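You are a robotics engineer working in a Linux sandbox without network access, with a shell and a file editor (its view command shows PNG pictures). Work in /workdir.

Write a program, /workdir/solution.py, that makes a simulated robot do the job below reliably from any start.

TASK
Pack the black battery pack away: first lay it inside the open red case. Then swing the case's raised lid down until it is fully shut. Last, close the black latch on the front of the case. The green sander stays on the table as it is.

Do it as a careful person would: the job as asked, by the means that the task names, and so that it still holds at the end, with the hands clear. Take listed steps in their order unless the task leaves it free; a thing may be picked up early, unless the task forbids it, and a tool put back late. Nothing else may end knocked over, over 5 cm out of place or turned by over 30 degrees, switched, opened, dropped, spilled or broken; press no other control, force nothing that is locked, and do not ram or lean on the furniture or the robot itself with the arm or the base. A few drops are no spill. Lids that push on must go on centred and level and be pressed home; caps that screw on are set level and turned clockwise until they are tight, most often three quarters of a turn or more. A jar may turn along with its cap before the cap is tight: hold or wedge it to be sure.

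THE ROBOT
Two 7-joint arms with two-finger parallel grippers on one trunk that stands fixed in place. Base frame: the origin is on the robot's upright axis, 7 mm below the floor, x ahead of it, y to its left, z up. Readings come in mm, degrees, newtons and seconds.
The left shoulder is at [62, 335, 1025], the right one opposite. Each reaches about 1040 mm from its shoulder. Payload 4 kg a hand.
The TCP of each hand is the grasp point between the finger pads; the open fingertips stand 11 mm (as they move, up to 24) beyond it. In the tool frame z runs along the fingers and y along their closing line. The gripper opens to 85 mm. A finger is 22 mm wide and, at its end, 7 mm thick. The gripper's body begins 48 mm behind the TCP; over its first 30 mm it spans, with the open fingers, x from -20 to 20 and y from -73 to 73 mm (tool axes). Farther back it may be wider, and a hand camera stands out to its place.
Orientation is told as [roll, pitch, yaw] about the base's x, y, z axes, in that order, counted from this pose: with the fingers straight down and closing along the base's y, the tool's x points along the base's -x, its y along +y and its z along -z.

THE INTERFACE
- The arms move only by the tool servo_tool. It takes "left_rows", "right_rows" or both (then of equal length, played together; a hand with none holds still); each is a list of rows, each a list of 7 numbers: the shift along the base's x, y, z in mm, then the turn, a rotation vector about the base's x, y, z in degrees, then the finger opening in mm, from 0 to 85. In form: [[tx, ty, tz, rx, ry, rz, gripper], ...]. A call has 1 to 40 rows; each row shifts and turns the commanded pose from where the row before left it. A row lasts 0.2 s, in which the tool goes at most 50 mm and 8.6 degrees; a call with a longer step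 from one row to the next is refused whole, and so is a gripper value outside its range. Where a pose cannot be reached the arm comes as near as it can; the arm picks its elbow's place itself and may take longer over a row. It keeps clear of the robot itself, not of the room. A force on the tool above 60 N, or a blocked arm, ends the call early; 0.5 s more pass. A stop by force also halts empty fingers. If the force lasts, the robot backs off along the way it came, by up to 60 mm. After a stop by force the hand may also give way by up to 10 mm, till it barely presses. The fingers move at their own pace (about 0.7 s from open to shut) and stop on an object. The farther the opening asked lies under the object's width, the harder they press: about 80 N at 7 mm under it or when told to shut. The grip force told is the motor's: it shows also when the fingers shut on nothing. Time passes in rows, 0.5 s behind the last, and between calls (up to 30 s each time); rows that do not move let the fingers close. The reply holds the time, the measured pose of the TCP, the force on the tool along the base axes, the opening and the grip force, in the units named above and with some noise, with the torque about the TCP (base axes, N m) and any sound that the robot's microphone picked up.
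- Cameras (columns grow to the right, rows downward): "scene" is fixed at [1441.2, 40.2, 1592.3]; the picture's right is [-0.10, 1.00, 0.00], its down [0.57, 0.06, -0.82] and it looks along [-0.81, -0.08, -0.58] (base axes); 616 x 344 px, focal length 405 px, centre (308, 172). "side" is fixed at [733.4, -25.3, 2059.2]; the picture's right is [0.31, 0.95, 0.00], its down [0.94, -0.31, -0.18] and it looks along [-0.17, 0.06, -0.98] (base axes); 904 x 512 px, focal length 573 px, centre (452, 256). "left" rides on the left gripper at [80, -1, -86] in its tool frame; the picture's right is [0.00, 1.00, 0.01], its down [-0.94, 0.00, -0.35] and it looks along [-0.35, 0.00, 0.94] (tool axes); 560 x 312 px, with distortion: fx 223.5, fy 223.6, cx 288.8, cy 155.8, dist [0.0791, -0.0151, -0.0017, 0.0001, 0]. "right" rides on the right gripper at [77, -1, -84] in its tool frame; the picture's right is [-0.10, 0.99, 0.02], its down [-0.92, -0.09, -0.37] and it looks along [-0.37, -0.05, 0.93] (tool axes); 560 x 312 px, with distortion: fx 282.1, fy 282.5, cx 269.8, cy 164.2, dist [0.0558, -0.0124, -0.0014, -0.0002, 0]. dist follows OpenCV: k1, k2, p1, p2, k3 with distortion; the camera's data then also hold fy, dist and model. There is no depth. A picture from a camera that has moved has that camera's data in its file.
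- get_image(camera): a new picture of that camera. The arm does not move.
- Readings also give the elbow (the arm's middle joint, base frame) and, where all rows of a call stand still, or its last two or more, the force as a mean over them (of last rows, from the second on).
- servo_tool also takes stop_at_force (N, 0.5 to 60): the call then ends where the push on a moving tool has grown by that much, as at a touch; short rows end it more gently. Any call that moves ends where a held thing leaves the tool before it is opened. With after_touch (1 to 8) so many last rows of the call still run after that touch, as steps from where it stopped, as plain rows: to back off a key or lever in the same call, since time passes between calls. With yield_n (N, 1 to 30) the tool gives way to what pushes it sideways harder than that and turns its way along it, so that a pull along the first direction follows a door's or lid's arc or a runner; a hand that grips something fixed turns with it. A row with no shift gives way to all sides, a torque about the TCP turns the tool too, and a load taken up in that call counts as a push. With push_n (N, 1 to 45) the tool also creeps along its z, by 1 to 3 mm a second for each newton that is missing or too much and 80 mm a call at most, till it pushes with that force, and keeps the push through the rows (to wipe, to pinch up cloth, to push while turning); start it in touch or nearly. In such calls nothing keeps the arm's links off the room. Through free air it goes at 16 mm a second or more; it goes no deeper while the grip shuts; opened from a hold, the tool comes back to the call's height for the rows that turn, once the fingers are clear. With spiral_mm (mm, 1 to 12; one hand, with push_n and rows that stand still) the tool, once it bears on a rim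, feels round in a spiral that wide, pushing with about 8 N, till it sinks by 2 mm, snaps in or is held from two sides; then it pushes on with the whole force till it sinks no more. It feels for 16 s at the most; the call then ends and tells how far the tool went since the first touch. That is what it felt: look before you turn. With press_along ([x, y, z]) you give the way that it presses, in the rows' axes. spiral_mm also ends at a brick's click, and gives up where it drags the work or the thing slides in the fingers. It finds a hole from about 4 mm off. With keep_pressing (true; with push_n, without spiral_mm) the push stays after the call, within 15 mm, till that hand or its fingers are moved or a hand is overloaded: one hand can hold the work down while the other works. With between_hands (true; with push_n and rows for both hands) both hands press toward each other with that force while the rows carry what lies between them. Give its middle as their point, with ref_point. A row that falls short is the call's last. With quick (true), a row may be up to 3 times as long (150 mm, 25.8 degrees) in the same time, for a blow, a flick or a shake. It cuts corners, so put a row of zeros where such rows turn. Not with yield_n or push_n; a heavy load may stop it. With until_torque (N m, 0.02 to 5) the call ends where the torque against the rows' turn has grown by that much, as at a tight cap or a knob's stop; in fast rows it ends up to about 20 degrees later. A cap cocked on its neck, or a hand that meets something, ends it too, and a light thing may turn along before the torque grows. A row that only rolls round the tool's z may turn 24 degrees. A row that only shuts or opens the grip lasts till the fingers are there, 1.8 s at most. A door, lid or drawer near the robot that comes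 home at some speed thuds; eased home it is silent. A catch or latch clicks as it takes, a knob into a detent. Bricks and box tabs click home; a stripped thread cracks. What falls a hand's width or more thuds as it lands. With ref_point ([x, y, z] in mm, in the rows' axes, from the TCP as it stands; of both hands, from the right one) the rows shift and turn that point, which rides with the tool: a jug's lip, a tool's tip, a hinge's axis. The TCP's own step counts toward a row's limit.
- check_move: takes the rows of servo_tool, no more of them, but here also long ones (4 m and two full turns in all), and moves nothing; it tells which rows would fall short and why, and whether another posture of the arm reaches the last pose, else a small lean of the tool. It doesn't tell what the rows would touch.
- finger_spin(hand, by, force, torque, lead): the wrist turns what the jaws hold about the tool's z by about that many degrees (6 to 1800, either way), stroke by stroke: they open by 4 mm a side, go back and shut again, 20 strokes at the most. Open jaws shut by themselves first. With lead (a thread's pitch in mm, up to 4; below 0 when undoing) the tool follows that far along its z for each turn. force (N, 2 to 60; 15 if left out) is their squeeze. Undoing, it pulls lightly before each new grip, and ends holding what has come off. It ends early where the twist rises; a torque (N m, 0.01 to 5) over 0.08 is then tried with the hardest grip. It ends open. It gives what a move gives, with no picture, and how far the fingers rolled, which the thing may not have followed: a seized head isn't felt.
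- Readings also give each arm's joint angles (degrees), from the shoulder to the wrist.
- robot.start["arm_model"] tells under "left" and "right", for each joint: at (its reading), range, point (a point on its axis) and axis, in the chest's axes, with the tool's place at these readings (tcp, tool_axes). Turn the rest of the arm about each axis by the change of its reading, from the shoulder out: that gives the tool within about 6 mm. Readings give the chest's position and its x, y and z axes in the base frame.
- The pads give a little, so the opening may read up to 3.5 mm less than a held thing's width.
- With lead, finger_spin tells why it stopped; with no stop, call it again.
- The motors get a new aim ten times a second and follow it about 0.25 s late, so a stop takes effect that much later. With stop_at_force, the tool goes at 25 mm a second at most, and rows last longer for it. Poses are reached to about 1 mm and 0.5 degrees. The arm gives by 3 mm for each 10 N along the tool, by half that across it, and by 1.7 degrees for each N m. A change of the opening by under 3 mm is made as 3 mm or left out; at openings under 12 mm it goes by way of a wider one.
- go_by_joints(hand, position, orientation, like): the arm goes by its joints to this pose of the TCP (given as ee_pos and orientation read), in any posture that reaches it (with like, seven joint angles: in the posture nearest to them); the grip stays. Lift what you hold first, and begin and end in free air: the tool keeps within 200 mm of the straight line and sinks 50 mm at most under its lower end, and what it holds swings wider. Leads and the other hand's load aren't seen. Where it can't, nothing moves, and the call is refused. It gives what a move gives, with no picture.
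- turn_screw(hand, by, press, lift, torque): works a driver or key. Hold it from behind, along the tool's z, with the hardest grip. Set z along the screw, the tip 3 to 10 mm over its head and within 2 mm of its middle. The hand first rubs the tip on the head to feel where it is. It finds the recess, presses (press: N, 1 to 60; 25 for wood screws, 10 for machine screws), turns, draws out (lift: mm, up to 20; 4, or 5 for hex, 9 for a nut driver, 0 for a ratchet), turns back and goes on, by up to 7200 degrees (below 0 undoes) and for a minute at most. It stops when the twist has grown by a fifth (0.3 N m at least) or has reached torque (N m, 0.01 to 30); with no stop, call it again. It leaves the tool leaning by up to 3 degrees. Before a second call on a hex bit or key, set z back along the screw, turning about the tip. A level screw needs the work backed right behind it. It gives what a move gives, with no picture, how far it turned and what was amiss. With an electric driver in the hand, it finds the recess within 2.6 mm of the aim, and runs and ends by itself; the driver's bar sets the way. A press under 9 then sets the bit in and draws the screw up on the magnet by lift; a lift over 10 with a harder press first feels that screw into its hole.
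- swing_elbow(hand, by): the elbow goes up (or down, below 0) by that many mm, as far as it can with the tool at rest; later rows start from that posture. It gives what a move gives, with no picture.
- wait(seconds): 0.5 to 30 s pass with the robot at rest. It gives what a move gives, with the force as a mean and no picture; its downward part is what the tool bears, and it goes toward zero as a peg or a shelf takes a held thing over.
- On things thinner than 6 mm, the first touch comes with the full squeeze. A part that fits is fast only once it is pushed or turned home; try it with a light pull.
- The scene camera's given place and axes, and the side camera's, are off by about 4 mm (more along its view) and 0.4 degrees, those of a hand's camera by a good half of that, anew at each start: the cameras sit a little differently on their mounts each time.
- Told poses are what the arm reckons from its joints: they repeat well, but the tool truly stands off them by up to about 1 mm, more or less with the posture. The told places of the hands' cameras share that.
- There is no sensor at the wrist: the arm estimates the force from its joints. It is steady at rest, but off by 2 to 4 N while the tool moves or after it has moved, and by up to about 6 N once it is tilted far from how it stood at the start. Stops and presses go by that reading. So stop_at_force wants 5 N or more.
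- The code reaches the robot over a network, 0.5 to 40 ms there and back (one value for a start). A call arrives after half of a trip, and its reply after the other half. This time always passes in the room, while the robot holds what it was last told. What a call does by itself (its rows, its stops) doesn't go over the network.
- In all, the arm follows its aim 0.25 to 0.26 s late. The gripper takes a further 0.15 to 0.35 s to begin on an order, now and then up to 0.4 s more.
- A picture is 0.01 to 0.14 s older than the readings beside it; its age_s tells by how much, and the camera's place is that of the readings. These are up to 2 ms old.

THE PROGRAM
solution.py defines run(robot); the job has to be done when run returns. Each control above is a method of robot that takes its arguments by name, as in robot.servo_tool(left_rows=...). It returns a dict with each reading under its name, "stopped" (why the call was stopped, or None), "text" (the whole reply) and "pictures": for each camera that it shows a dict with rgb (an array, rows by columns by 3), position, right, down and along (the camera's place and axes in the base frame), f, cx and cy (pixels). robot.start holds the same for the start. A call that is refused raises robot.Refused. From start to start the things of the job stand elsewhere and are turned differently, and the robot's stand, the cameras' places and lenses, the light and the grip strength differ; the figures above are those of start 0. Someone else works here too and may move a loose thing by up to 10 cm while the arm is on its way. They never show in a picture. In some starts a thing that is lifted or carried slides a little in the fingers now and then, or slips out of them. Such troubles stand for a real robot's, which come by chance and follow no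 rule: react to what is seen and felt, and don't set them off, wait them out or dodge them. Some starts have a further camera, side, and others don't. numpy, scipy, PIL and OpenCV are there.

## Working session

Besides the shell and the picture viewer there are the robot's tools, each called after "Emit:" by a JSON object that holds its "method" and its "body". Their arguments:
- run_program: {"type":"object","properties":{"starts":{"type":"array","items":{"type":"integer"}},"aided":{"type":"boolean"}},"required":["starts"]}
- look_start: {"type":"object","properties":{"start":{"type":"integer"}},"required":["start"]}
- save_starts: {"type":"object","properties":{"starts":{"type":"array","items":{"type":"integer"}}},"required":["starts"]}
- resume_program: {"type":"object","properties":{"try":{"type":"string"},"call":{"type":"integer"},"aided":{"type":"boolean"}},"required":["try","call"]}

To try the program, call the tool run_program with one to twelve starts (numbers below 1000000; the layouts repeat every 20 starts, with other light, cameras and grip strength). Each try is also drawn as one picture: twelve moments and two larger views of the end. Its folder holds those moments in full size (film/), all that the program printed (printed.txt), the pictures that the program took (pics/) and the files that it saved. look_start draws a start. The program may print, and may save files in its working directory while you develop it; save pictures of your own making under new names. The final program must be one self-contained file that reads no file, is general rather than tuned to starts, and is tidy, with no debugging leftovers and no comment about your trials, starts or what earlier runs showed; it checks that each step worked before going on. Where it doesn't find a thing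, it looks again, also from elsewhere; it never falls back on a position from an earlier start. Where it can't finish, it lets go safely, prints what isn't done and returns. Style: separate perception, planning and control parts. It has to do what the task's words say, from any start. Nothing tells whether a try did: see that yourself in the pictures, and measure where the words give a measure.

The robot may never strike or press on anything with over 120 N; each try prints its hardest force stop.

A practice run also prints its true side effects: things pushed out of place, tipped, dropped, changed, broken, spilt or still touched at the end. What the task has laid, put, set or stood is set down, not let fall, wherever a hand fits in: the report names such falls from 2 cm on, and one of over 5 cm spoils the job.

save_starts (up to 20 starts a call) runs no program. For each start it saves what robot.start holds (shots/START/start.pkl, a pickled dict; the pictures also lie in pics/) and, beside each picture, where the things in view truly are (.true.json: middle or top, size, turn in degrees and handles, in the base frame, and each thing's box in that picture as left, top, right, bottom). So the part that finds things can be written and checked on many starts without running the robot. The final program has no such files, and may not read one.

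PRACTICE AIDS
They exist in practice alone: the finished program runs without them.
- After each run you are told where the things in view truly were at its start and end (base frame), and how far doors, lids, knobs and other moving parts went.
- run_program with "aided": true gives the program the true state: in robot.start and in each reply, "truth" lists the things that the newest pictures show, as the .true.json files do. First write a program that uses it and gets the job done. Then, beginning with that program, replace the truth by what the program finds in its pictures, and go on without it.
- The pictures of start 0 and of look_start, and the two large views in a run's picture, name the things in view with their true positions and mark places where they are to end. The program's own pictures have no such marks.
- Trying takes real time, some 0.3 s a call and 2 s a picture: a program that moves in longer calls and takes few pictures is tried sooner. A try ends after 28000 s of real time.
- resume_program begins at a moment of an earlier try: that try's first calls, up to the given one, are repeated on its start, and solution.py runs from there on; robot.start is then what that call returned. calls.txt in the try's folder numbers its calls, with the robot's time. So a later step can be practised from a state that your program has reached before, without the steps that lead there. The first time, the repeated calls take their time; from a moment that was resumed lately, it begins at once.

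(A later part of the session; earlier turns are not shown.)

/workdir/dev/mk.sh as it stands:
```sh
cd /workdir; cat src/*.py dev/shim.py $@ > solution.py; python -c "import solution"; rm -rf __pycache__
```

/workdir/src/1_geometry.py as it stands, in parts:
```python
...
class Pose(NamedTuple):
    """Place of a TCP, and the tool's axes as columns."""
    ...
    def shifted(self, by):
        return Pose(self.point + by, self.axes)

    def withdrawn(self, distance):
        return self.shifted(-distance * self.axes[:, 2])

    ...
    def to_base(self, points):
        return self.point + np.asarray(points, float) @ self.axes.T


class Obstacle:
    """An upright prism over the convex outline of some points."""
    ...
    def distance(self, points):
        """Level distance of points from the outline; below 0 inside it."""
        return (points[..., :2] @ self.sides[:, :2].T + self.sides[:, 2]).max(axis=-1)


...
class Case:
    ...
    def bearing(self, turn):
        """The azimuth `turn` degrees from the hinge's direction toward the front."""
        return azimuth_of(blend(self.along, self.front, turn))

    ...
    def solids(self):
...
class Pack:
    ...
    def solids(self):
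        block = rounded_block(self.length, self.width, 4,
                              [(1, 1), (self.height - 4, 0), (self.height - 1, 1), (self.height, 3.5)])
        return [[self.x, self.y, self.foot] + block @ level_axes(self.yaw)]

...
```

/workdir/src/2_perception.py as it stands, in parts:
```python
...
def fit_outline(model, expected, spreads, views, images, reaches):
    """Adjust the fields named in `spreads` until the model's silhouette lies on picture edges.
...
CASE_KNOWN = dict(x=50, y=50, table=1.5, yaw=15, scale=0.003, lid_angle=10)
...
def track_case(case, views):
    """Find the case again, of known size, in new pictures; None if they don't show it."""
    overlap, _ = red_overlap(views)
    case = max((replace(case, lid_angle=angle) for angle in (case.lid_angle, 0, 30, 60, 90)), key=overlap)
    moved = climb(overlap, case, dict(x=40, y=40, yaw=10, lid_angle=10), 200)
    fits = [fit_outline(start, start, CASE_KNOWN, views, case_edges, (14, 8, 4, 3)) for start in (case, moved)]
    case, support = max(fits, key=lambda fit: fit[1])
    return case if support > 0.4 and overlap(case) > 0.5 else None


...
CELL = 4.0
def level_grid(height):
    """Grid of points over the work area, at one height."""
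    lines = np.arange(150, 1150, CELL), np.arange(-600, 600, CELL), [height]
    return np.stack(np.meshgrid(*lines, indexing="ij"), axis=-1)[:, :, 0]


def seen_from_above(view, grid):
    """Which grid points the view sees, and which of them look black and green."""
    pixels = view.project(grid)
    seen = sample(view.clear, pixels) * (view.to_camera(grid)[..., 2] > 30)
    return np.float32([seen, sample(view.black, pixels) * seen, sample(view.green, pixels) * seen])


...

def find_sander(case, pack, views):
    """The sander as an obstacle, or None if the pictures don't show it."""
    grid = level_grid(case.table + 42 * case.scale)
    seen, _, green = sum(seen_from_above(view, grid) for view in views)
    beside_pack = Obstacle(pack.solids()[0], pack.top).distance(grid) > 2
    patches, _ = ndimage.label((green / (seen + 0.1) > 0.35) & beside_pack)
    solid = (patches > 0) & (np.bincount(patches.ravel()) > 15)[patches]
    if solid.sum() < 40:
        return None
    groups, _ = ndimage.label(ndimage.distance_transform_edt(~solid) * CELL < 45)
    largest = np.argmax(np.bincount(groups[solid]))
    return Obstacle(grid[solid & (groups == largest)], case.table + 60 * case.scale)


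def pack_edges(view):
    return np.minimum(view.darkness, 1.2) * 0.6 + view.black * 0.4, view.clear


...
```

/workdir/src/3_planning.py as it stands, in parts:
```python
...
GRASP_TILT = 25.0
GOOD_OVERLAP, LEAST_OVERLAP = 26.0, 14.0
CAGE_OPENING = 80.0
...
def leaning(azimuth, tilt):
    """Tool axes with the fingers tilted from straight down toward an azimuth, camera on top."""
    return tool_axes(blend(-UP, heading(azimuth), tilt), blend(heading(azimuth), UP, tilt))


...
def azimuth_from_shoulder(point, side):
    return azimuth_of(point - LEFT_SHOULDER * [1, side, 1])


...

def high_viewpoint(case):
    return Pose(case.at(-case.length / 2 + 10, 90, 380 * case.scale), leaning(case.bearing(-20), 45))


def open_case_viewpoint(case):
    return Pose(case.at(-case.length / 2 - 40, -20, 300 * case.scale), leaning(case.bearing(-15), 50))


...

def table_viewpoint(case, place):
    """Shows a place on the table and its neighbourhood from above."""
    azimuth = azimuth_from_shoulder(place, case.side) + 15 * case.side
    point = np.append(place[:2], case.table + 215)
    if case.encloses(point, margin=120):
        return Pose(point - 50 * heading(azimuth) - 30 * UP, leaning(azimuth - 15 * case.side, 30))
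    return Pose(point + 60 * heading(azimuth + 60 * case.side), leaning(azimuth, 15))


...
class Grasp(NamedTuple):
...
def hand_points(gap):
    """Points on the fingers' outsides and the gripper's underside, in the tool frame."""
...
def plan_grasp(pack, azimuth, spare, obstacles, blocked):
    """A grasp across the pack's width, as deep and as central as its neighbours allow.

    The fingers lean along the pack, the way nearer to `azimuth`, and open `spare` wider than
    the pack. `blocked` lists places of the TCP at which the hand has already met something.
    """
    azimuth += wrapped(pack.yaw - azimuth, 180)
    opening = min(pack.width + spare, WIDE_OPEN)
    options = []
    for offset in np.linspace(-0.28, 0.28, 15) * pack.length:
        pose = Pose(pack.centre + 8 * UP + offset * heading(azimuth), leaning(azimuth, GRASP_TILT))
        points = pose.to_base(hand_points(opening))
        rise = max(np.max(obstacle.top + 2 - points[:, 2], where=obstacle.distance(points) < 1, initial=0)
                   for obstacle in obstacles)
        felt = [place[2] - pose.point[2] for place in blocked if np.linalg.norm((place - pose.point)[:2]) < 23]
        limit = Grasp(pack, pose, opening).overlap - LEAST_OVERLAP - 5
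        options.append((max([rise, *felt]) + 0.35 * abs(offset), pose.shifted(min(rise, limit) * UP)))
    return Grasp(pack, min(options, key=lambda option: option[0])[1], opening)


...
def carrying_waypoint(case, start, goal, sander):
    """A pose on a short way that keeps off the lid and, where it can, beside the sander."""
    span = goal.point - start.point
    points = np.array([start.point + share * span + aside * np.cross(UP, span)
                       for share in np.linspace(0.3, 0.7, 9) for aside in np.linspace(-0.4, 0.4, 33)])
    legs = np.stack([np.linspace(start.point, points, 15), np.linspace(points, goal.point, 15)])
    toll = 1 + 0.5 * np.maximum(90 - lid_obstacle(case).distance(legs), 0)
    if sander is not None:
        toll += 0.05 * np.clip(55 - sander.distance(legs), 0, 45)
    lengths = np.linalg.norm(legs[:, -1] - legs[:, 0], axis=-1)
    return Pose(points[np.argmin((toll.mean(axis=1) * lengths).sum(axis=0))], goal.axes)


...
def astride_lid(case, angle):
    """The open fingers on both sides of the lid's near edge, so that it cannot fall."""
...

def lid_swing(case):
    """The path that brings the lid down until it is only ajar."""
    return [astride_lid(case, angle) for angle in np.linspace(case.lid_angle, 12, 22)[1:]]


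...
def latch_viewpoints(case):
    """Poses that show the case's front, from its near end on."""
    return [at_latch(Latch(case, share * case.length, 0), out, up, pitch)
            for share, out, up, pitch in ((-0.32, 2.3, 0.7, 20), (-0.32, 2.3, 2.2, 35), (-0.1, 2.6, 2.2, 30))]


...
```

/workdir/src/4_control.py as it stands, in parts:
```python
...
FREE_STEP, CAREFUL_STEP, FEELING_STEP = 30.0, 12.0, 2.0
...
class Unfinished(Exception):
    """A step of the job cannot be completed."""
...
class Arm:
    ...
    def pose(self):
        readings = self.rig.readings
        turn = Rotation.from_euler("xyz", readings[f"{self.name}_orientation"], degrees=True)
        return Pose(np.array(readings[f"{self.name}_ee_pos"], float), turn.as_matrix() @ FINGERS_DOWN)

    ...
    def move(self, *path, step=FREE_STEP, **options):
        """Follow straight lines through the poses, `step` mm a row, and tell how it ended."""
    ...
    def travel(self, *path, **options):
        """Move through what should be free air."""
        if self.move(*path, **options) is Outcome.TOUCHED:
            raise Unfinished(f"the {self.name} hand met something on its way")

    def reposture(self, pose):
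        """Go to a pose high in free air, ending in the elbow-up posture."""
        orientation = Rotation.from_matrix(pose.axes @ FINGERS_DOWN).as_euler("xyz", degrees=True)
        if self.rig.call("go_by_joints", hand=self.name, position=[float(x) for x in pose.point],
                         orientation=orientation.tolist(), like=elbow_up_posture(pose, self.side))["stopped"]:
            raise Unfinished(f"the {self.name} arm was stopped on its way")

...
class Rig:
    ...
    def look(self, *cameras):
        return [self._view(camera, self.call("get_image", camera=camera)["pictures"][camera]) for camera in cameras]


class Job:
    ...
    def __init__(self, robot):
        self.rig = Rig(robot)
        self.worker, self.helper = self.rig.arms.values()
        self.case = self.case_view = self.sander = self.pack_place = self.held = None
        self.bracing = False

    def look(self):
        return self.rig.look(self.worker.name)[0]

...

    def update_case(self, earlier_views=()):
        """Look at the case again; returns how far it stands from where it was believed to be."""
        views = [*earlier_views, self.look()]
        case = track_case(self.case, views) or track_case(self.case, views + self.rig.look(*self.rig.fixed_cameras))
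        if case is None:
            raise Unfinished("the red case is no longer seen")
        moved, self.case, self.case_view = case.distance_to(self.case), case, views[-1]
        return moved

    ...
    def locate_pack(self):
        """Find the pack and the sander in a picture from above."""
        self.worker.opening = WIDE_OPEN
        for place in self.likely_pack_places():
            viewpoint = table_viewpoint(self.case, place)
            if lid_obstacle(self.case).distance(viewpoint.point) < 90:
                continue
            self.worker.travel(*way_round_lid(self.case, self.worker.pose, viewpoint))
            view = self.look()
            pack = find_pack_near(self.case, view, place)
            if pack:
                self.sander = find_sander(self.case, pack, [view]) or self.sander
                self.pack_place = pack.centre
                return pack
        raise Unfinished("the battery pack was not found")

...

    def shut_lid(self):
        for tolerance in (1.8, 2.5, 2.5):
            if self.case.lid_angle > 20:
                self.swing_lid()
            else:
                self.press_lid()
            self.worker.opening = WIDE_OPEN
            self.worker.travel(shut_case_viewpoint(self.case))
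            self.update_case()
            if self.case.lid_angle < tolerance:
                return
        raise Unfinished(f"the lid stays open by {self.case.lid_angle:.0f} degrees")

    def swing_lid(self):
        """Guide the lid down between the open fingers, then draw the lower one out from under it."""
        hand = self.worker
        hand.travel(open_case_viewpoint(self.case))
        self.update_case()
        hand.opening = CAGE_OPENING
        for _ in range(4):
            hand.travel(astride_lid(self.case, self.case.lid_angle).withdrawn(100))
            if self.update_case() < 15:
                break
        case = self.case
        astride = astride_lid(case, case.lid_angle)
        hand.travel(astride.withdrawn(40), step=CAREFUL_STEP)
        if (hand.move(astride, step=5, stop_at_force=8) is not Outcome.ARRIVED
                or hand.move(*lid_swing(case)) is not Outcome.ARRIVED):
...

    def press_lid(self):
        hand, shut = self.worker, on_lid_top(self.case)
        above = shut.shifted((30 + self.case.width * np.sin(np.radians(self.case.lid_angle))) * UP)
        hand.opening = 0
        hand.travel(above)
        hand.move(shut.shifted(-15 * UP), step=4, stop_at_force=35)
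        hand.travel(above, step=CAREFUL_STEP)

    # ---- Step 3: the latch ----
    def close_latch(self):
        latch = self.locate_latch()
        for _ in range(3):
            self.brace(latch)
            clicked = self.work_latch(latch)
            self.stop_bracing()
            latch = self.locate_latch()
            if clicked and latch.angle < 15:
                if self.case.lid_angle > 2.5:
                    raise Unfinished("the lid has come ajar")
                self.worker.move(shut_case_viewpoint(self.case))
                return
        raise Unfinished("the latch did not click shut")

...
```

```bash
cd /workdir && for s in 009_start34 009_start35; do grep -B1 -A1 -E 'carry.*STOP' runs/$s/log.txt | sed -E 's/<[a-z_]*//; s/  */ /g; s/J \[[^]]*\]//' | cut -c1-150; done; grep -B1 -E '^lift.*stopped' runs/00*/log.txt | cut -c1-120; grep -E 'lift|lost' runs/00[1-5]*/printed.txt | cut -c1-200 | head
python - <<'E'
p=open('src/2_perception.py').read()
a=p.index('def find_sander'); b=p.index('def pack_edges')
p=p[:a]+'''def green_points(pack, view, height):
    """Grid points at one height that are covered by the largest green thing beside the pack."""
    grid = level_grid(height)
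    green = (seen_from_above(view, grid)[2] > 0.4) & (Obstacle(pack.solids()[0], pack.top).distance(grid) > 5)
    patches, _ = ndimage.label(green)
    green &= (np.bincount(patches.ravel()) > 15)[patches]
    groups, _ = ndimage.label(ndimage.distance_transform_edt(~green) * CELL < 45)
    return grid[green & (groups == np.argmax(np.bincount(groups[green], minlength=1)))]


def find_sander(case, pack, view):
    """The sander as an obstacle, or None if the picture doesn't show it."""
    top = case.table + 61 * case.scale
    points = np.vstack([green_points(pack, view, height) for height in (top - 22, top)])
    return Obstacle(points, top) if len(points) > 80 else None


'''+p[b:]
p=p.replace('''    fits = [fit_outline(start, start, CASE_KNOWN, views, case_edges, (14, 8, 4, 3)) for start in (case, moved)]
    case, support = max(fits, key=lambda fit: fit[1])
''','''    (case, support), (moved, moved_support) = (
        fit_outline(start, start, CASE_KNOWN, views, case_edges, (14, 8, 4, 3)) for start in (case, moved))
    if moved_support > support + 0.1:
        case, support = moved, moved_support
''')
open('src/2_perception.py','w').write(p)

p=open('src/3_planning.py').read()
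a=p.index('def high_viewpoint'); b=p.index('def table_viewpoint')
p=p[:a]+'''def over_near_end(case, front, height, tilt):
    """A pose over the case's near end, with the hand in line with the arm."""
    point = case.at(-case.length / 2 + 5, front, height * case.scale)
    return Pose(point, leaning(azimuth_from_shoulder(point, case.side), tilt))


def open_case_viewpoint(case):
    return over_near_end(case, 50, 380, 48)


def shut_case_viewpoint(case):
    return Pose(case.at(-case.length / 2 - 20, case.width / 2 + 110, 260), leaning(case.bearing(-48), 68))


'''+p[b:]
p=p.replace('''        points = pose.to_base(hand_points(opening))
        rise = max(np.max(obstacle.top + 2 - points[:, 2], where=obstacle.distance(points) < 1, initial=0)
                   for obstacle in obstacles)
        felt = [place[2] - pose.point[2] for place in blocked if np.linalg.norm((place - pose.point)[:2]) < 23]
        limit = Grasp(pack, pose, opening).overlap - LEAST_OVERLAP - 5
''','''        points = pose.to_base(hand_points(opening))
        rise = max(np.max((obstacle.top + 2 - points[:, 2]) * expit((2 - obstacle.distance(points)) / 2), initial=0)
                   for obstacle in obstacles)
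        felt = [place[2] - pose.point[2] for place in blocked if np.linalg.norm((place - pose.point)[:2]) < 23]
        limit = Grasp(pack, pose, opening).overlap - GOOD_OVERLAP
''')
p=p.replace("GOOD_OVERLAP, LEAST_OVERLAP = 26.0, 14.0","GOOD_OVERLAP, LEAST_OVERLAP = 24.0, 14.0")
p=p.replace('''    legs = np.stack(''','''    inward = (points - start.point) @ case.along / np.linalg.norm(points - start.point, axis=1).clip(1)
    points = points[inward >= min(0.6, inward.max())]
    legs = np.stack(''')
p=p.replace('''"""A pose on a short way that keeps off the lid and, where it can, beside the sander."""''','''"""A pose on a short way in from the table's edge, off the lid and, if it can, beside the sander."""''')
p=p.replace('''def lid_swing(case):''','''def way_to_lid(case):
    """Levels the hand before turning it aside, so that the wrist bends upward and needn't roll over."""
    return [over_near_end(case, 20, 300, 78), astride_lid(case, case.lid_angle).withdrawn(100)]


def lid_swing(case):''')
p=p.replace("((-0.32, 2.3, 0.7, 20), (-0.32, 2.3, 2.2, 35), (-0.1, 2.6, 2.2, 30))","((-0.32, 2.3, 1.4, 20), (-0.36, 2.3, 2.6, 32), (-0.1, 2.6, 2.2, 28))")
open('src/3_planning.py','w').write(p)

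c=open('src/4_control.py').read()
c=c.replace("high_viewpoint","open_case_viewpoint").replace("find_sander(self.case, pack, [view])","find_sander(self.case, pack, view)")
a=c.index('    def shut_lid(self):'); b=c.index("        case = self.case\n        astride")
c=c[:a]+'''    def shut_lid(self):
        for _ in range(4):
            felt_shut = False
            if self.case.lid_angle > 20:
                self.swing_lid()
            else:
                felt_shut = self.press_lid()
            self.worker.opening = WIDE_OPEN
            self.worker.travel(shut_case_viewpoint(self.case))
            self.update_case()
            if felt_shut or self.case.lid_angle < 1.8:
                return
        raise Unfinished(f"the lid stays open by {self.case.lid_angle:.0f} degrees")

    def swing_lid(self):
        """Guide the lid down between the open fingers, then draw the lower one out from under it."""
        hand = self.worker
        hand.travel(open_case_viewpoint(self.case))
        hand.reposture(open_case_viewpoint(self.case))
        self.update_case()
        hand.opening = CAGE_OPENING
        hand.travel(*way_to_lid(self.case))
        for _ in range(3):
            if self.update_case() < 15:
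                break
            hand.travel(way_to_lid(self.case)[-1], step=CAREFUL_STEP)
'''+c[b:]
c=c.replace('''    def press_lid(self):
''','''    def press_lid(self):
        """Press a lid that is ajar down with the fingertips; tells whether it went all the way."""
''')
c=c.replace('''        hand.move(shut.shifted(-15 * UP), step=4, stop_at_force=35)
        hand.travel(above, step=CAREFUL_STEP)
''','''        hand.move(shut.shifted(-25 * UP), step=4, stop_at_force=38)
        felt_shut = hand.pose.point[2] < shut.point[2] + 8
        hand.travel(above, step=CAREFUL_STEP)
        return felt_shut
''')
c=c.replace("if self.case.lid_angle > 2.5:","if self.case.lid_angle > 4:")
c=c.replace('''    def update_case(self, earlier_views=()):''','''    def update_case(self):''').replace('''        views = [*earlier_views, self.look()]
''','''        views = [self.look()]
''').replace("case, views[-1]","case, views[0]")
open('src/4_control.py','w').write(c)
E
cat >> dev/dig.py <<'E'
    if __import__('os').environ.get('J'):
        L=[l for l in open(f) if ' J [' in l]; js=lambda l:re.sub(r'\s+',' ',re.findall(r'\[([^\]]*)\]',l)[2]).strip()
        sw=[l for l in L if l.startswith('swing_lid')]
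        print('      ',' | '.join(js(l) for l in [sw[1],sw[2],sw[-4]]+[l for l in L if l.startswith('shut_lid')][:1]+[l for l in L if l.startswith('work_latch')][3:4]))
E
sh dev/mk.sh
```

```text
grip L 28.5 [ 383.7 -112.5 767.7] F [ 1.2 -0.1 -0.6] gap 54.4  
carry L 30.2 [ 383.5 -112.3 862. ] F [0.4 1.4 1.6] gap 43.2  STOP row 5 (left hand): the held thing left the tool; the comman 
carry L 32.0 [ 383.7 -112.5 862.2] F [0.9 1.5 1.6] gap 85.0  
--
carry L 57.1 [771.3 18.5 802.9] F [ 0. -0.4 -3.8] gap 54.4  
set_down L 59.1 [771.3 17.3 793.7] F [-0.6 0.9 -2.6] gap 54.4  8 STOP row 7 (left hand): the force on the tool changed by as much 
set_down L 61.5 [771.3 18.6 794.1] F [-1.2 0.3 0.1] gap 54.4  16 STOP row 9 (left hand): the force on the tool changed by as much 
set_down L 62.6 [771.2 18.1 794.1] F [-0.6 -0.3 0.2] gap 72.4  
grip L 28.0 [ 402. -116.2 810.6] F [ 0.2 -2.7 1.4] gap 57.6  
carry L 29.7 [ 402.2 -116. 894.4] F [ 0.7 -2.4 1.1] gap 4.8  STOP row 5 (left hand): the held thing left the tool; the comman 
carry L 31.7 [ 402.2 -116. 894.5] F [ 0.6 -2.3 1.1] gap 84.8  
--
carry L 54.5 [775.3 101.7 847.4] F [ 1.3 -1.5 -3. ] gap 57.6  
set_down L 57.7 [776. 102.4 820.3] F [ 0.6 -1.3 -0.7] gap 57.6  8 STOP row 14 (left hand): the force on the tool changed by as muc 
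set_down L 58.9 [776.1 102.4 820.5] F [-0.1 -0.7 1.3] gap 74.8  
runs/005_start26/log.txt-down left t 21.2 at [ 396.4 -112.9  823.3] err [-0.6  0.1  0.3] F [0.5, 1.3, 0.7] gap 71.3 J [ 
runs/005_start26/log.txt:lift left t 24.4 at [ 396.6 -113.5  914. ] err [ -0.4  -0.5 -29. ] F [2.3, -0.2, 3.6] gap 23.5 
runs/003_start2/printed.txt:lift left t 20.4 at [ 389.2 -155.8  913.5] err [ 2.2  3.2 -4.5] F [1.6, 2.1, -2.5] gap 58.7 J [ 94  43  41  85   2  48 -69] stop None {}
runs/003_start2/printed.txt:lift0 left t 56.0 at [764.1 249.7 828.7] err [ 0.1 -0.5  0.2] F [3.7, -0.2, -1.7] gap 0.0 J [ -5  71  25  71  78 -84 -44] stop None {}
runs/003_start2/printed.txt:lift10 left t 57.2 at [764.  251.2 838.7] err [-0.   1.  -0.1] F [2.6, -0.7, -0.1] gap 0.0 J [ -5  70  25  71  79 -84 -45] stop None {}
runs/003_start2/printed.txt:lift20 left t 58.4 at [764.7 250.  849.3] err [ 0.7 -0.2  0.2] F [4.7, 0.2, -1.3] gap 0.0 J [ -5  69  25  71  79 -84 -46] stop None {}
runs/003_start2/printed.txt:lift30 left t 60.3 at [764.  250.  858.8] err [-0.  -0.2 -0.7] F [3.2, 0.4, 0.1] gap 0.0 J [ -5  68  25  72  80 -84 -46] stop None {}
runs/003_start2/printed.txt:lift40 left t 61.4 at [763.9 250.9 869.5] err [-0.1  0.7 -0.3] F [3.6, 0.3, -1.3] gap 0.0 J [ -5  67  25  72  80 -84 -47] stop None {}
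```

Emit:
{"method": "run_program", "body": {"starts": [40,45,46,55,57,59,41,53], "aided": true}}

```text
start 40: the program ran to its end; ended at 112 s after 55 calls; force stops 0; side effects: none; picture: runs/011_start40/film.png
truly, at the start (base frame, mm): battery pack middle [374.0, -107.0, 812.0], turned 79.0 degrees; red router bit case top [866.0, -11.0, 793.0], turned 168.0 degrees; router bit case lid middle [822.0, -225.0, 988.0], turned to 105.0 degrees (shut 0.0, open 105.0); router bit case latch middle [783.0, 181.0, 836.0], turned to 80.0 degrees (shut 0.0, open 80.0)
truly, at the end (base frame, mm): battery pack middle [789.0, 37.0, 818.0], turned 158.0 degrees; red router bit case top [866.0, -13.0, 793.0], turned 169.0 degrees; router bit case lid middle [866.0, -13.0, 891.0], turned to -0.0 degrees (shut 0.0, open 105.0); router bit case latch middle [778.0, 160.0, 852.0], turned to 0.0 degrees (shut 0.0, open 80.0); detail sander pad middle [655.0, 71.0, 831.0], turned to 0.0 degrees (shut 0.0, open 360.0); detail sander switch middle [582.0, 24.0, 855.0], turned to -0.0 degrees (shut 0.0, open 36.0); detail sander middle [548.0, -2.0, 818.0], turned -56.0 degrees; router bit case middle [871.0, 11.0, 821.0], turned 169.0 degrees; timber batten middle [993.0, -290.0, 797.0], turned 161.0 degrees
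truly, parts that move: router bit case lid turns from 0 (shut) to 105 (open) degrees: 105 at the start, -0 to 105 on the way, -0 at the end; router bit case latch turns from 0 (shut) to 80 (open) degrees: 80 at the start, -0 to 80 on the way, 0 at the end; detail sander switch turns from 0 (shut) to 36 (open) degrees: -0 at the start, -0 to -0 on the way, -0 at the end; detail sander pad turns from 0 (shut) to 360 (open) degrees: 0 at the start, 0 to 0 on the way, 0 at the end
The battery pack is in the case, the lid is shut and the latch is closed.

start 45: the program ran to its end; ended at 120 s after 62 calls; force stops 0; side effects: none; picture: runs/011_start45/film.png
truly, at the start (base frame, mm): battery pack middle [382.0, -100.0, 819.0], turned -99.0 degrees; red router bit case top [884.0, -38.0, 800.0], turned 166.0 degrees; router bit case lid middle [831.0, -253.0, 997.0], turned to 105.0 degrees (shut 0.0, open 105.0); router bit case latch middle [807.0, 161.0, 843.0], turned to 80.0 degrees (shut 0.0, open 80.0)
truly, at the end (base frame, mm): battery pack middle [806.0, 18.0, 825.0], turned -22.0 degrees; red router bit case top [887.0, -40.0, 800.0], turned 167.0 degrees; router bit case lid middle [886.0, -39.0, 899.0], turned to -0.0 degrees (shut 0.0, open 105.0); router bit case latch middle [802.0, 139.0, 859.0], turned to -0.0 degrees (shut 0.0, open 80.0); detail sander switch middle [592.0, -7.0, 863.0], turned to -0.0 degrees (shut 0.0, open 36.0); detail sander pad middle [668.0, 39.0, 838.0], turned to 0.0 degrees (shut 0.0, open 360.0); detail sander middle [557.0, -33.0, 825.0], turned -57.0 degrees; router bit case middle [892.0, -15.0, 828.0], turned 167.0 degrees; timber batten middle [1006.0, -333.0, 804.0], turned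 160.0 degrees
truly, parts that move: router bit case lid turns from 0 (shut) to 105 (open) degrees: 105 at the start, -0 to 105 on the way, -0 at the end; router bit case latch turns from 0 (shut) to 80 (open) degrees: 80 at the start, -0 to 80 on the way, -0 at the end; detail sander pad turns from 0 (shut) to 360 (open) degrees: 0 at the start, 0 to 0 on the way, 0 at the end; detail sander switch turns from 0 (shut) to 36 (open) degrees: -0 at the start, -0 to -0 on the way, -0 at the end
The battery pack is in the case, the lid is shut and the latch is closed.

start 46: the program ran to its end; ended at 121 s after 63 calls; force stops 0; side effects: none; picture: runs/011_start46/film.png
truly, at the start (base frame, mm): battery pack middle [397.0, -113.0, 817.0], turned 6.0 degrees; red router bit case top [868.0, 95.0, 798.0], turned 180.0 degrees; router bit case lid middle [867.0, -126.0, 996.0], turned to 105.0 degrees (shut 0.0, open 105.0); router bit case latch middle [747.0, 270.0, 842.0], turned to 80.0 degrees (shut 0.0, open 80.0)
truly, at the end (base frame, mm): battery pack middle [790.0, 121.0, 824.0], turned -15.0 degrees; red router bit case top [872.0, 86.0, 798.0], turned -179.0 degrees; router bit case lid middle [872.0, 87.0, 898.0], turned to -0.0 degrees (shut 0.0, open 105.0); router bit case latch middle [747.0, 239.0, 858.0], turned to 0.0 degrees (shut 0.0, open 80.0); detail sander pad middle [640.0, 136.0, 836.0], turned to 0.0 degrees (shut 0.0, open 360.0); detail sander switch middle [575.0, 76.0, 862.0], turned to -0.0 degrees (shut 0.0, open 36.0); detail sander middle [545.0, 44.0, 824.0], turned -46.0 degrees; router bit case middle [872.0, 112.0, 827.0], turned -179.0 degrees; timber batten middle [1042.0, -165.0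, 802.0], turned 171.0 degrees
truly, parts that move: router bit case lid turns from 0 (shut) to 105 (open) degrees: 105 at the start, -0 to 105 on the way, -0 at the end; router bit case latch turns from 0 (shut) to 80 (open) degrees: 80 at the start, -0 to 80 on the way, 0 at the end; detail sander switch turns from 0 (shut) to 36 (open) degrees: -0 at the start, -0 to -0 on the way, -0 at the end; detail sander pad turns from 0 (shut) to 360 (open) degrees: 0 at the start, 0 to 0 on the way, 0 at the end
Stopped: the lid has come ajar. Not done: close the latch.

start 55: the program ran to its end; ended at 136 s after 76 calls; force stops 0; side effects: none; picture: runs/011_start55/film.png
truly, at the start (base frame, mm): battery pack middle [401.0, -116.0, 805.0], turned -37.0 degrees; red router bit case top [848.0, 48.0, 786.0], turned 167.0 degrees; router bit case lid middle [799.0, -162.0, 979.0], turned to 105.0 degrees (shut 0.0, open 105.0); router bit case latch middle [771.0, 241.0, 829.0], turned to 80.0 degrees (shut 0.0, open 80.0); detail sander switch middle [563.0, 43.0, 848.0], turned to -0.0 degrees (shut 0.0, open 36.0)
truly, at the end (base frame, mm): battery pack middle [786.0, 98.0, 811.0], turned -17.0 degrees; red router bit case top [850.0, 47.0, 786.0], turned 168.0 degrees; router bit case lid middle [849.0, 47.0, 883.0], turned to -0.0 degrees (shut 0.0, open 105.0); router bit case latch middle [764.0, 219.0, 844.0], turned to 0.0 degrees (shut 0.0, open 80.0); detail sander switch middle [563.0, 43.0, 848.0], turned to -0.0 degrees (shut 0.0, open 36.0); detail sander middle [534.0, 13.0, 811.0], turned -48.0 degrees; detail sander pad middle [629.0, 99.0, 823.0], turned to -0.0 degrees (shut 0.0, open 360.0); router bit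 case middle [855.0, 71.0, 814.0], turned 168.0 degrees; timber batten middle [1011.0, -206.0, 790.0], turned 169.0 degrees
truly, parts that move: router bit case lid turns from 0 (shut) to 105 (open) degrees: 105 at the start, -0 to 105 on the way, -0 at the end; router bit case latch turns from 0 (shut) to 80 (open) degrees: 80 at the start, -0 to 80 on the way, 0 at the end; detail sander switch turns from 0 (shut) to 36 (open) degrees: -0 at the start, -0 to -0 on the way, -0 at the end; detail sander pad turns from 0 (shut) to 360 (open) degrees: 0 at the start, 0 to 0 on the way, -0 at the end
The battery pack is in the case, the lid is shut and the latch is closed.

start 57: the program ran to its end; ended at 133 s after 70 calls; force stops 0; side effects: none; picture: runs/011_start57/film.png
truly, at the start (base frame, mm): battery pack middle [434.0, -143.0, 824.0], turned 89.0 degrees; red router bit case top [901.0, 26.0, 804.0], turned 176.0 degrees; router bit case lid middle [887.0, -196.0, 1003.0], turned to 105.0 degrees (shut 0.0, open 105.0); router bit case latch middle [789.0, 209.0, 848.0], turned to 80.0 degrees (shut 0.0, open 80.0)
truly, at the end (base frame, mm): battery pack middle [820.0, 62.0, 830.0], turned 161.0 degrees; red router bit case top [901.0, 23.0, 804.0], turned 177.0 degrees; router bit case lid middle [901.0, 23.0, 905.0], turned to -0.0 degrees (shut 0.0, open 105.0); router bit case latch middle [787.0, 186.0, 864.0], turned to 0.0 degrees (shut 0.0, open 80.0); detail sander pad middle [674.0, 80.0, 843.0], turned to 0.0 degrees (shut 0.0, open 360.0); detail sander switch middle [605.0, 24.0, 868.0], turned to -0.0 degrees (shut 0.0, open 36.0); detail sander middle [574.0, -6.0, 830.0], turned -50.0 degrees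; router bit case middle [903.0, 48.0, 833.0], turned 177.0 degrees; timber batten middle [1061.0, -245.0, 808.0], turned 168.0 degrees
truly, parts that move: router bit case lid turns from 0 (shut) to 105 (open) degrees: 105 at the start, -0 to 105 on the way, -0 at the end; router bit case latch turns from 0 (shut) to 80 (open) degrees: 80 at the start, -0 to 80 on the way, 0 at the end; detail sander switch turns from 0 (shut) to 36 (open) degrees: -0 at the start, -0 to -0 on the way, -0 at the end; detail sander pad turns from 0 (shut) to 360 (open) degrees: 0 at the start, 0 to 0 on the way, 0 at the end
The battery pack is in the case, the lid is shut and the latch is closed.

start 59: the program ran to its end; ended at 120 s after 62 calls; force stops 0; side effects: none; picture: runs/011_start59/film.png
truly, at the start (base frame, mm): battery pack middle [351.0, -79.0, 746.0], turned 93.0 degrees; red router bit case top [766.0, 73.0, 729.0], turned 177.0 degrees; router bit case lid middle [756.0, -130.0, 911.0], turned to 105.0 degrees (shut 0.0, open 105.0); router bit case latch middle [661.0, 239.0, 769.0], turned to 80.0 degrees (shut 0.0, open 80.0); detail sander switch middle [499.0, 76.0, 787.0], turned to -0.0 degrees (shut 0.0, open 36.0); detail sander middle [471.0, 48.0, 752.0], turned -49.0 degrees
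truly, at the end (base frame, mm): battery pack middle [688.0, 107.0, 752.0], turned 161.0 degrees; red router bit case top [768.0, 70.0, 729.0], turned 178.0 degrees; router bit case lid middle [768.0, 70.0, 820.0], turned to -0.0 degrees (shut 0.0, open 105.0); router bit case latch middle [661.0, 217.0, 784.0], turned to 0.0 degrees (shut 0.0, open 80.0); detail sander pad middle [561.0, 129.0, 764.0], turned to -1.2 degrees (shut 0.0, open 360.0); detail sander switch middle [499.0, 76.0, 787.0], turned to -0.0 degrees (shut 0.0, open 36.0); detail sander middle [471.0, 48.0, 752.0], turned -49.0 degrees; router bit case middle [769.0, 93.0, 755.0], turned 178.0 degrees; timber batten middle [920.0, -164.0, 732.0], turned 169.0 degrees; timber stud middle [987.0, -239.0, 772.0], turned -5.0 degrees
truly, parts that move: router bit case lid turns from 0 (shut) to 105 (open) degrees: 105 at the start, -0 to 105 on the way, -0 at the end; router bit case latch turns from 0 (shut) to 80 (open) degrees: 80 at the start, -0 to 80 on the way, 0 at the end; detail sander switch turns from 0 (shut) to 36 (open) degrees: -0 at the start, -0 to -0 on the way, -0 at the end; detail sander pad turns from 0 (shut) to 360 (open) degrees: -1.3 at the start, -1.3 to -1.2 on the way, -1.2 at the end
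The battery pack is in the case, the lid is shut and the latch is closed.

start 41: the program ran to its end; ended at 114 s after 58 calls; force stops 0; side effects: none; picture: runs/011_start41/film.png
truly, at the start (base frame, mm): battery pack middle [352.0, -104.0, 724.0], turned -149.0 degrees; red router bit case top [802.0, 24.0, 707.0], turned 175.0 degrees; router bit case lid middle [785.0, -170.0, 881.0], turned to 105.0 degrees (shut 0.0, open 105.0); router bit case latch middle [708.0, 187.0, 745.0], turned to 80.0 degrees (shut 0.0, open 80.0)
truly, at the end (base frame, mm): battery pack middle [733.0, 59.0, 729.0], turned 159.0 degrees; red router bit case top [802.0, 22.0, 707.0], turned 176.0 degrees; router bit case lid middle [802.0, 22.0, 795.0], turned to -0.0 degrees (shut 0.0, open 105.0); router bit case latch middle [706.0, 167.0, 759.0], turned to 0.0 degrees (shut 0.0, open 80.0); detail sander pad middle [608.0, 85.0, 740.0], turned to 0.1 degrees (shut 0.0, open 360.0); detail sander switch middle [547.0, 38.0, 762.0], turned to -0.0 degrees (shut 0.0, open 36.0); detail sander middle [519.0, 12.0, 729.0], turned -51.0 degrees; router bit case middle [804.0, 44.0, 732.0], turned 176.0 degrees; timber batten middle [940.0, -208.0, 710.0], turned 166.0 degrees; timber stud middle [1005.0, -282.0, 746.0], turned -7.0 degrees
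truly, parts that move: router bit case lid turns from 0 (shut) to 105 (open) degrees: 105 at the start, -0 to 105 on the way, -0 at the end; router bit case latch turns from 0 (shut) to 80 (open) degrees: 80 at the start, -0 to 80 on the way, 0 at the end; detail sander switch turns from 0 (shut) to 36 (open) degrees: -0 at the start, -0 to -0 on the way, -0 at the end; detail sander pad turns from 0 (shut) to 360 (open) degrees: 0 at the start, 0 to 0.1 on the way, 0.1 at the end
The battery pack is in the case, the lid is shut and the latch is closed.

start 53: the program ran to its end; ended at 130 s after 77 calls; force stops 0; side effects: none; picture: runs/011_start53/film.png
truly, at the start (base frame, mm): battery pack middle [318.0, -148.0, 738.0], turned -78.0 degrees; red router bit case top [750.0, -122.0, 721.0], turned 157.0 degrees; router bit case lid middle [672.0, -307.0, 900.0], turned to 105.0 degrees (shut 0.0, open 105.0); router bit case latch middle [710.0, 66.0, 760.0], turned to 80.0 degrees (shut 0.0, open 80.0); detail sander switch middle [496.0, -66.0, 778.0], turned to -0.0 degrees (shut 0.0, open 36.0); detail sander middle [463.0, -88.0, 744.0], turned -59.0 degrees; detail sander pad middle [565.0, -25.0, 755.0], turned to 0.0 degrees (shut 0.0, open 360.0)
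truly, at the end (base frame, mm): battery pack middle [750.0, -112.0, 744.0], turned -30.0 degrees; red router bit case top [752.0, -126.0, 721.0], turned 158.0 degrees; router bit case lid middle [752.0, -126.0, 811.0], turned to -0.0 degrees (shut 0.0, open 105.0); router bit case latch middle [702.0, 46.0, 775.0], turned to -0.0 degrees (shut 0.0, open 80.0); detail sander switch middle [500.0, -62.0, 778.0], turned to -0.0 degrees (shut 0.0, open 36.0); detail sander pad middle [568.0, -20.0, 755.0], turned to 1.6 degrees (shut 0.0, open 360.0); detail sander middle [468.0, -85.0, 744.0], turned -57.0 degrees; router bit case middle [761.0, -105.0, 747.0], turned 158.0 degrees; timber batten middle [862.0, -370.0, 724.0], turned 159.0 degrees
truly, parts that move: router bit case lid turns from 0 (shut) to 105 (open) degrees: 105 at the start, -0 to 105 on the way, -0 at the end; router bit case latch turns from 0 (shut) to 80 (open) degrees: 80 at the start, -0 to 80 on the way, -0 at the end; detail sander switch turns from 0 (shut) to 36 (open) degrees: -0 at the start, -0 to -0 on the way, -0 at the end; detail sander pad turns from 0 (shut) to 360 (open) degrees: 0 at the start, 0 to 1.6 on the way, 1.6 at the end
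The battery pack is in the case, the lid is shut and the latch is closed.
```

```bash
cd /workdir && ls && ls runs && wc -l src/*.py && J=1 python dev/dig.py 011 | head -400
```

```text
dev
pics
runs
shots
solution.py
src
start0
002_start2
003_start2
004_start2
005_start25
005_start26
005_start33
005_start39
006_start26
006_start33
006_start37
006_start39
007_start20
007_start21
007_start22
007_start23
007_start24
007_start27
007_start28
007_start29
008_start23
008_start25
008_start33
009_start22
009_start30
009_start31
009_start32
009_start34
009_start35
009_start36
009_start38
010_start38
011_start40
011_start41
011_start45
011_start46
011_start53
011_start55
011_start57
011_start59
  244 src/1_geometry.py
  443 src/2_perception.py
  256 src/3_planning.py
  471 src/4_control.py
 1414 total
011_start40 L h [-101 off 0 ov 39/68] down31 L swing_l:thud lid0.2 lid0.0 latch(-118.3,80.4) work_la:click lid-0.0 latch(-118.3,-3.8) squeeze 0 0N
       15 20 -10 76 6 36 -4 | 88 36 36 87 -111 -34 88 | 49 62 59 117 -154 73 48 | 8 54 60 82 -108 105 118 | 0 76 37 65 -118 99 130
011_start41 L h [31 off 0 ov 38/60] down31 L swing_lid:stop swing_l:thud lid0.2 lid0.0 latch(-107.3,58.1) work_latch:F13 squeeze:click lid-0.0 latch(-105.2,-5.1) squeeze 3 20N
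       29 18 10 103 -22 12 21 | 56 46 -22 92 -79 -71 65 | -6 68 -33 124 2 -75 -45 | -29 42 -6 107 93 -61 -34 | -25 76 -11 86 89 -67 -18
011_start45 L h [-98 off 17 ov 37/68] down30 L swing_lid:stop swing_l:thud lid0.1 lid0.0 latch(-122.6,40.4) work_latch:F9 squeeze:click lid-0.0 latch(-121.7,-4.9) squeeze 7 33N
       28 23 9 68 -7 41 5 | 66 34 1 82 -96 -47 88 | -16 57 -43 110 6 -42 -43 | -44 91 -118 72 61 60 38 | -31 112 -124 52 56 61 72
011_start46 L h [6 off 0 ov 40/68] down29 L swing_l:thud lid0.4 lid0.6 latch(-122.5,59.6) squeeze:click lid30.0 latch(-112.1,-5.7) squeeze 6 25N
       3 16 -19 80 10 37 -7 | 77 30 26 90 -105 -43 74 | 1 45 -11 124 5 -58 -70 | -24 35 9 97 96 -72 -52 | -24 65 0 84 86 -76 -32
011_start53 L h [-78 off -26 ov 32/62 STOP@10] h [-78 off 0 ov 24/70 STOP@29] h [-78 off 0 ov 24/70] down31 L swing_l:thud lid0.4 lid0.3 latch(-110.1,78.8) squeeze:click lid0.2 latch(-109.5,-7.8) squeeze 6 29N
       18 20 -17 96 18 18 -15 | 99 39 31 103 -85 -36 55 | 11 59 -12 120 18 -65 -68 | -5 47 13 88 96 -78 -47 | -5 78 4 66 89 -82 -36
011_start55 L h h [-36 off -16 ov 38/66] carry:LOST L h [-36 off -12 ov 37/66] down24 L swing_lid:stop swing_l:thud lid0.2 lid0.0 latch(-120.0,58.4) work_latch:F11 squeeze:click lid0.1 latch(-118.5,-4.0) squeeze 5 26N
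       3 17 -19 84 12 32 -9 | 85 27 30 102 -92 -35 72 | -15 50 -24 119 24 -51 -66 | -35 47 -13 75 116 -72 -64 | -29 76 -18 58 112 -73 -50
011_start57 L h [-92 off 0 ov 39/68] carry:LOST L h [-94 off 0 ov 39/68] down30 L swing_lid:stop lid0.0 lid-0.2 latch(-122.4,80.2) squeeze:click lid-0.2 latch(-122.2,-4.7) squeeze 2 12N
       17 22 -5 68 2 41 -1 | 75 43 24 67 -119 -47 101 | 55 65 65 116 -158 64 39 | 15 55 71 91 -114 107 116 | 3 74 43 75 -124 100 131
011_start59 L h h [-87 off 12 ov 35/63] down30 L swing_lid:stop swing_l:thud swing_lid:J[-25.0, 85.0, -62.0, 145.0, -2.0, -95.0, -11.0] lid0.6 lid0.4 latch(-110.1,80.7) squeeze:click lid0.3 latch(-110.3,-3.8) squeeze 4 17N
       -3 10 -26 107 17 16 -14 | 85 37 19 98 -100 -52 66 | 15 58 0 136 5 -85 -77 | -76 71 -81 111 10 20 71 | -65 106 -78 94 18 24 93
```

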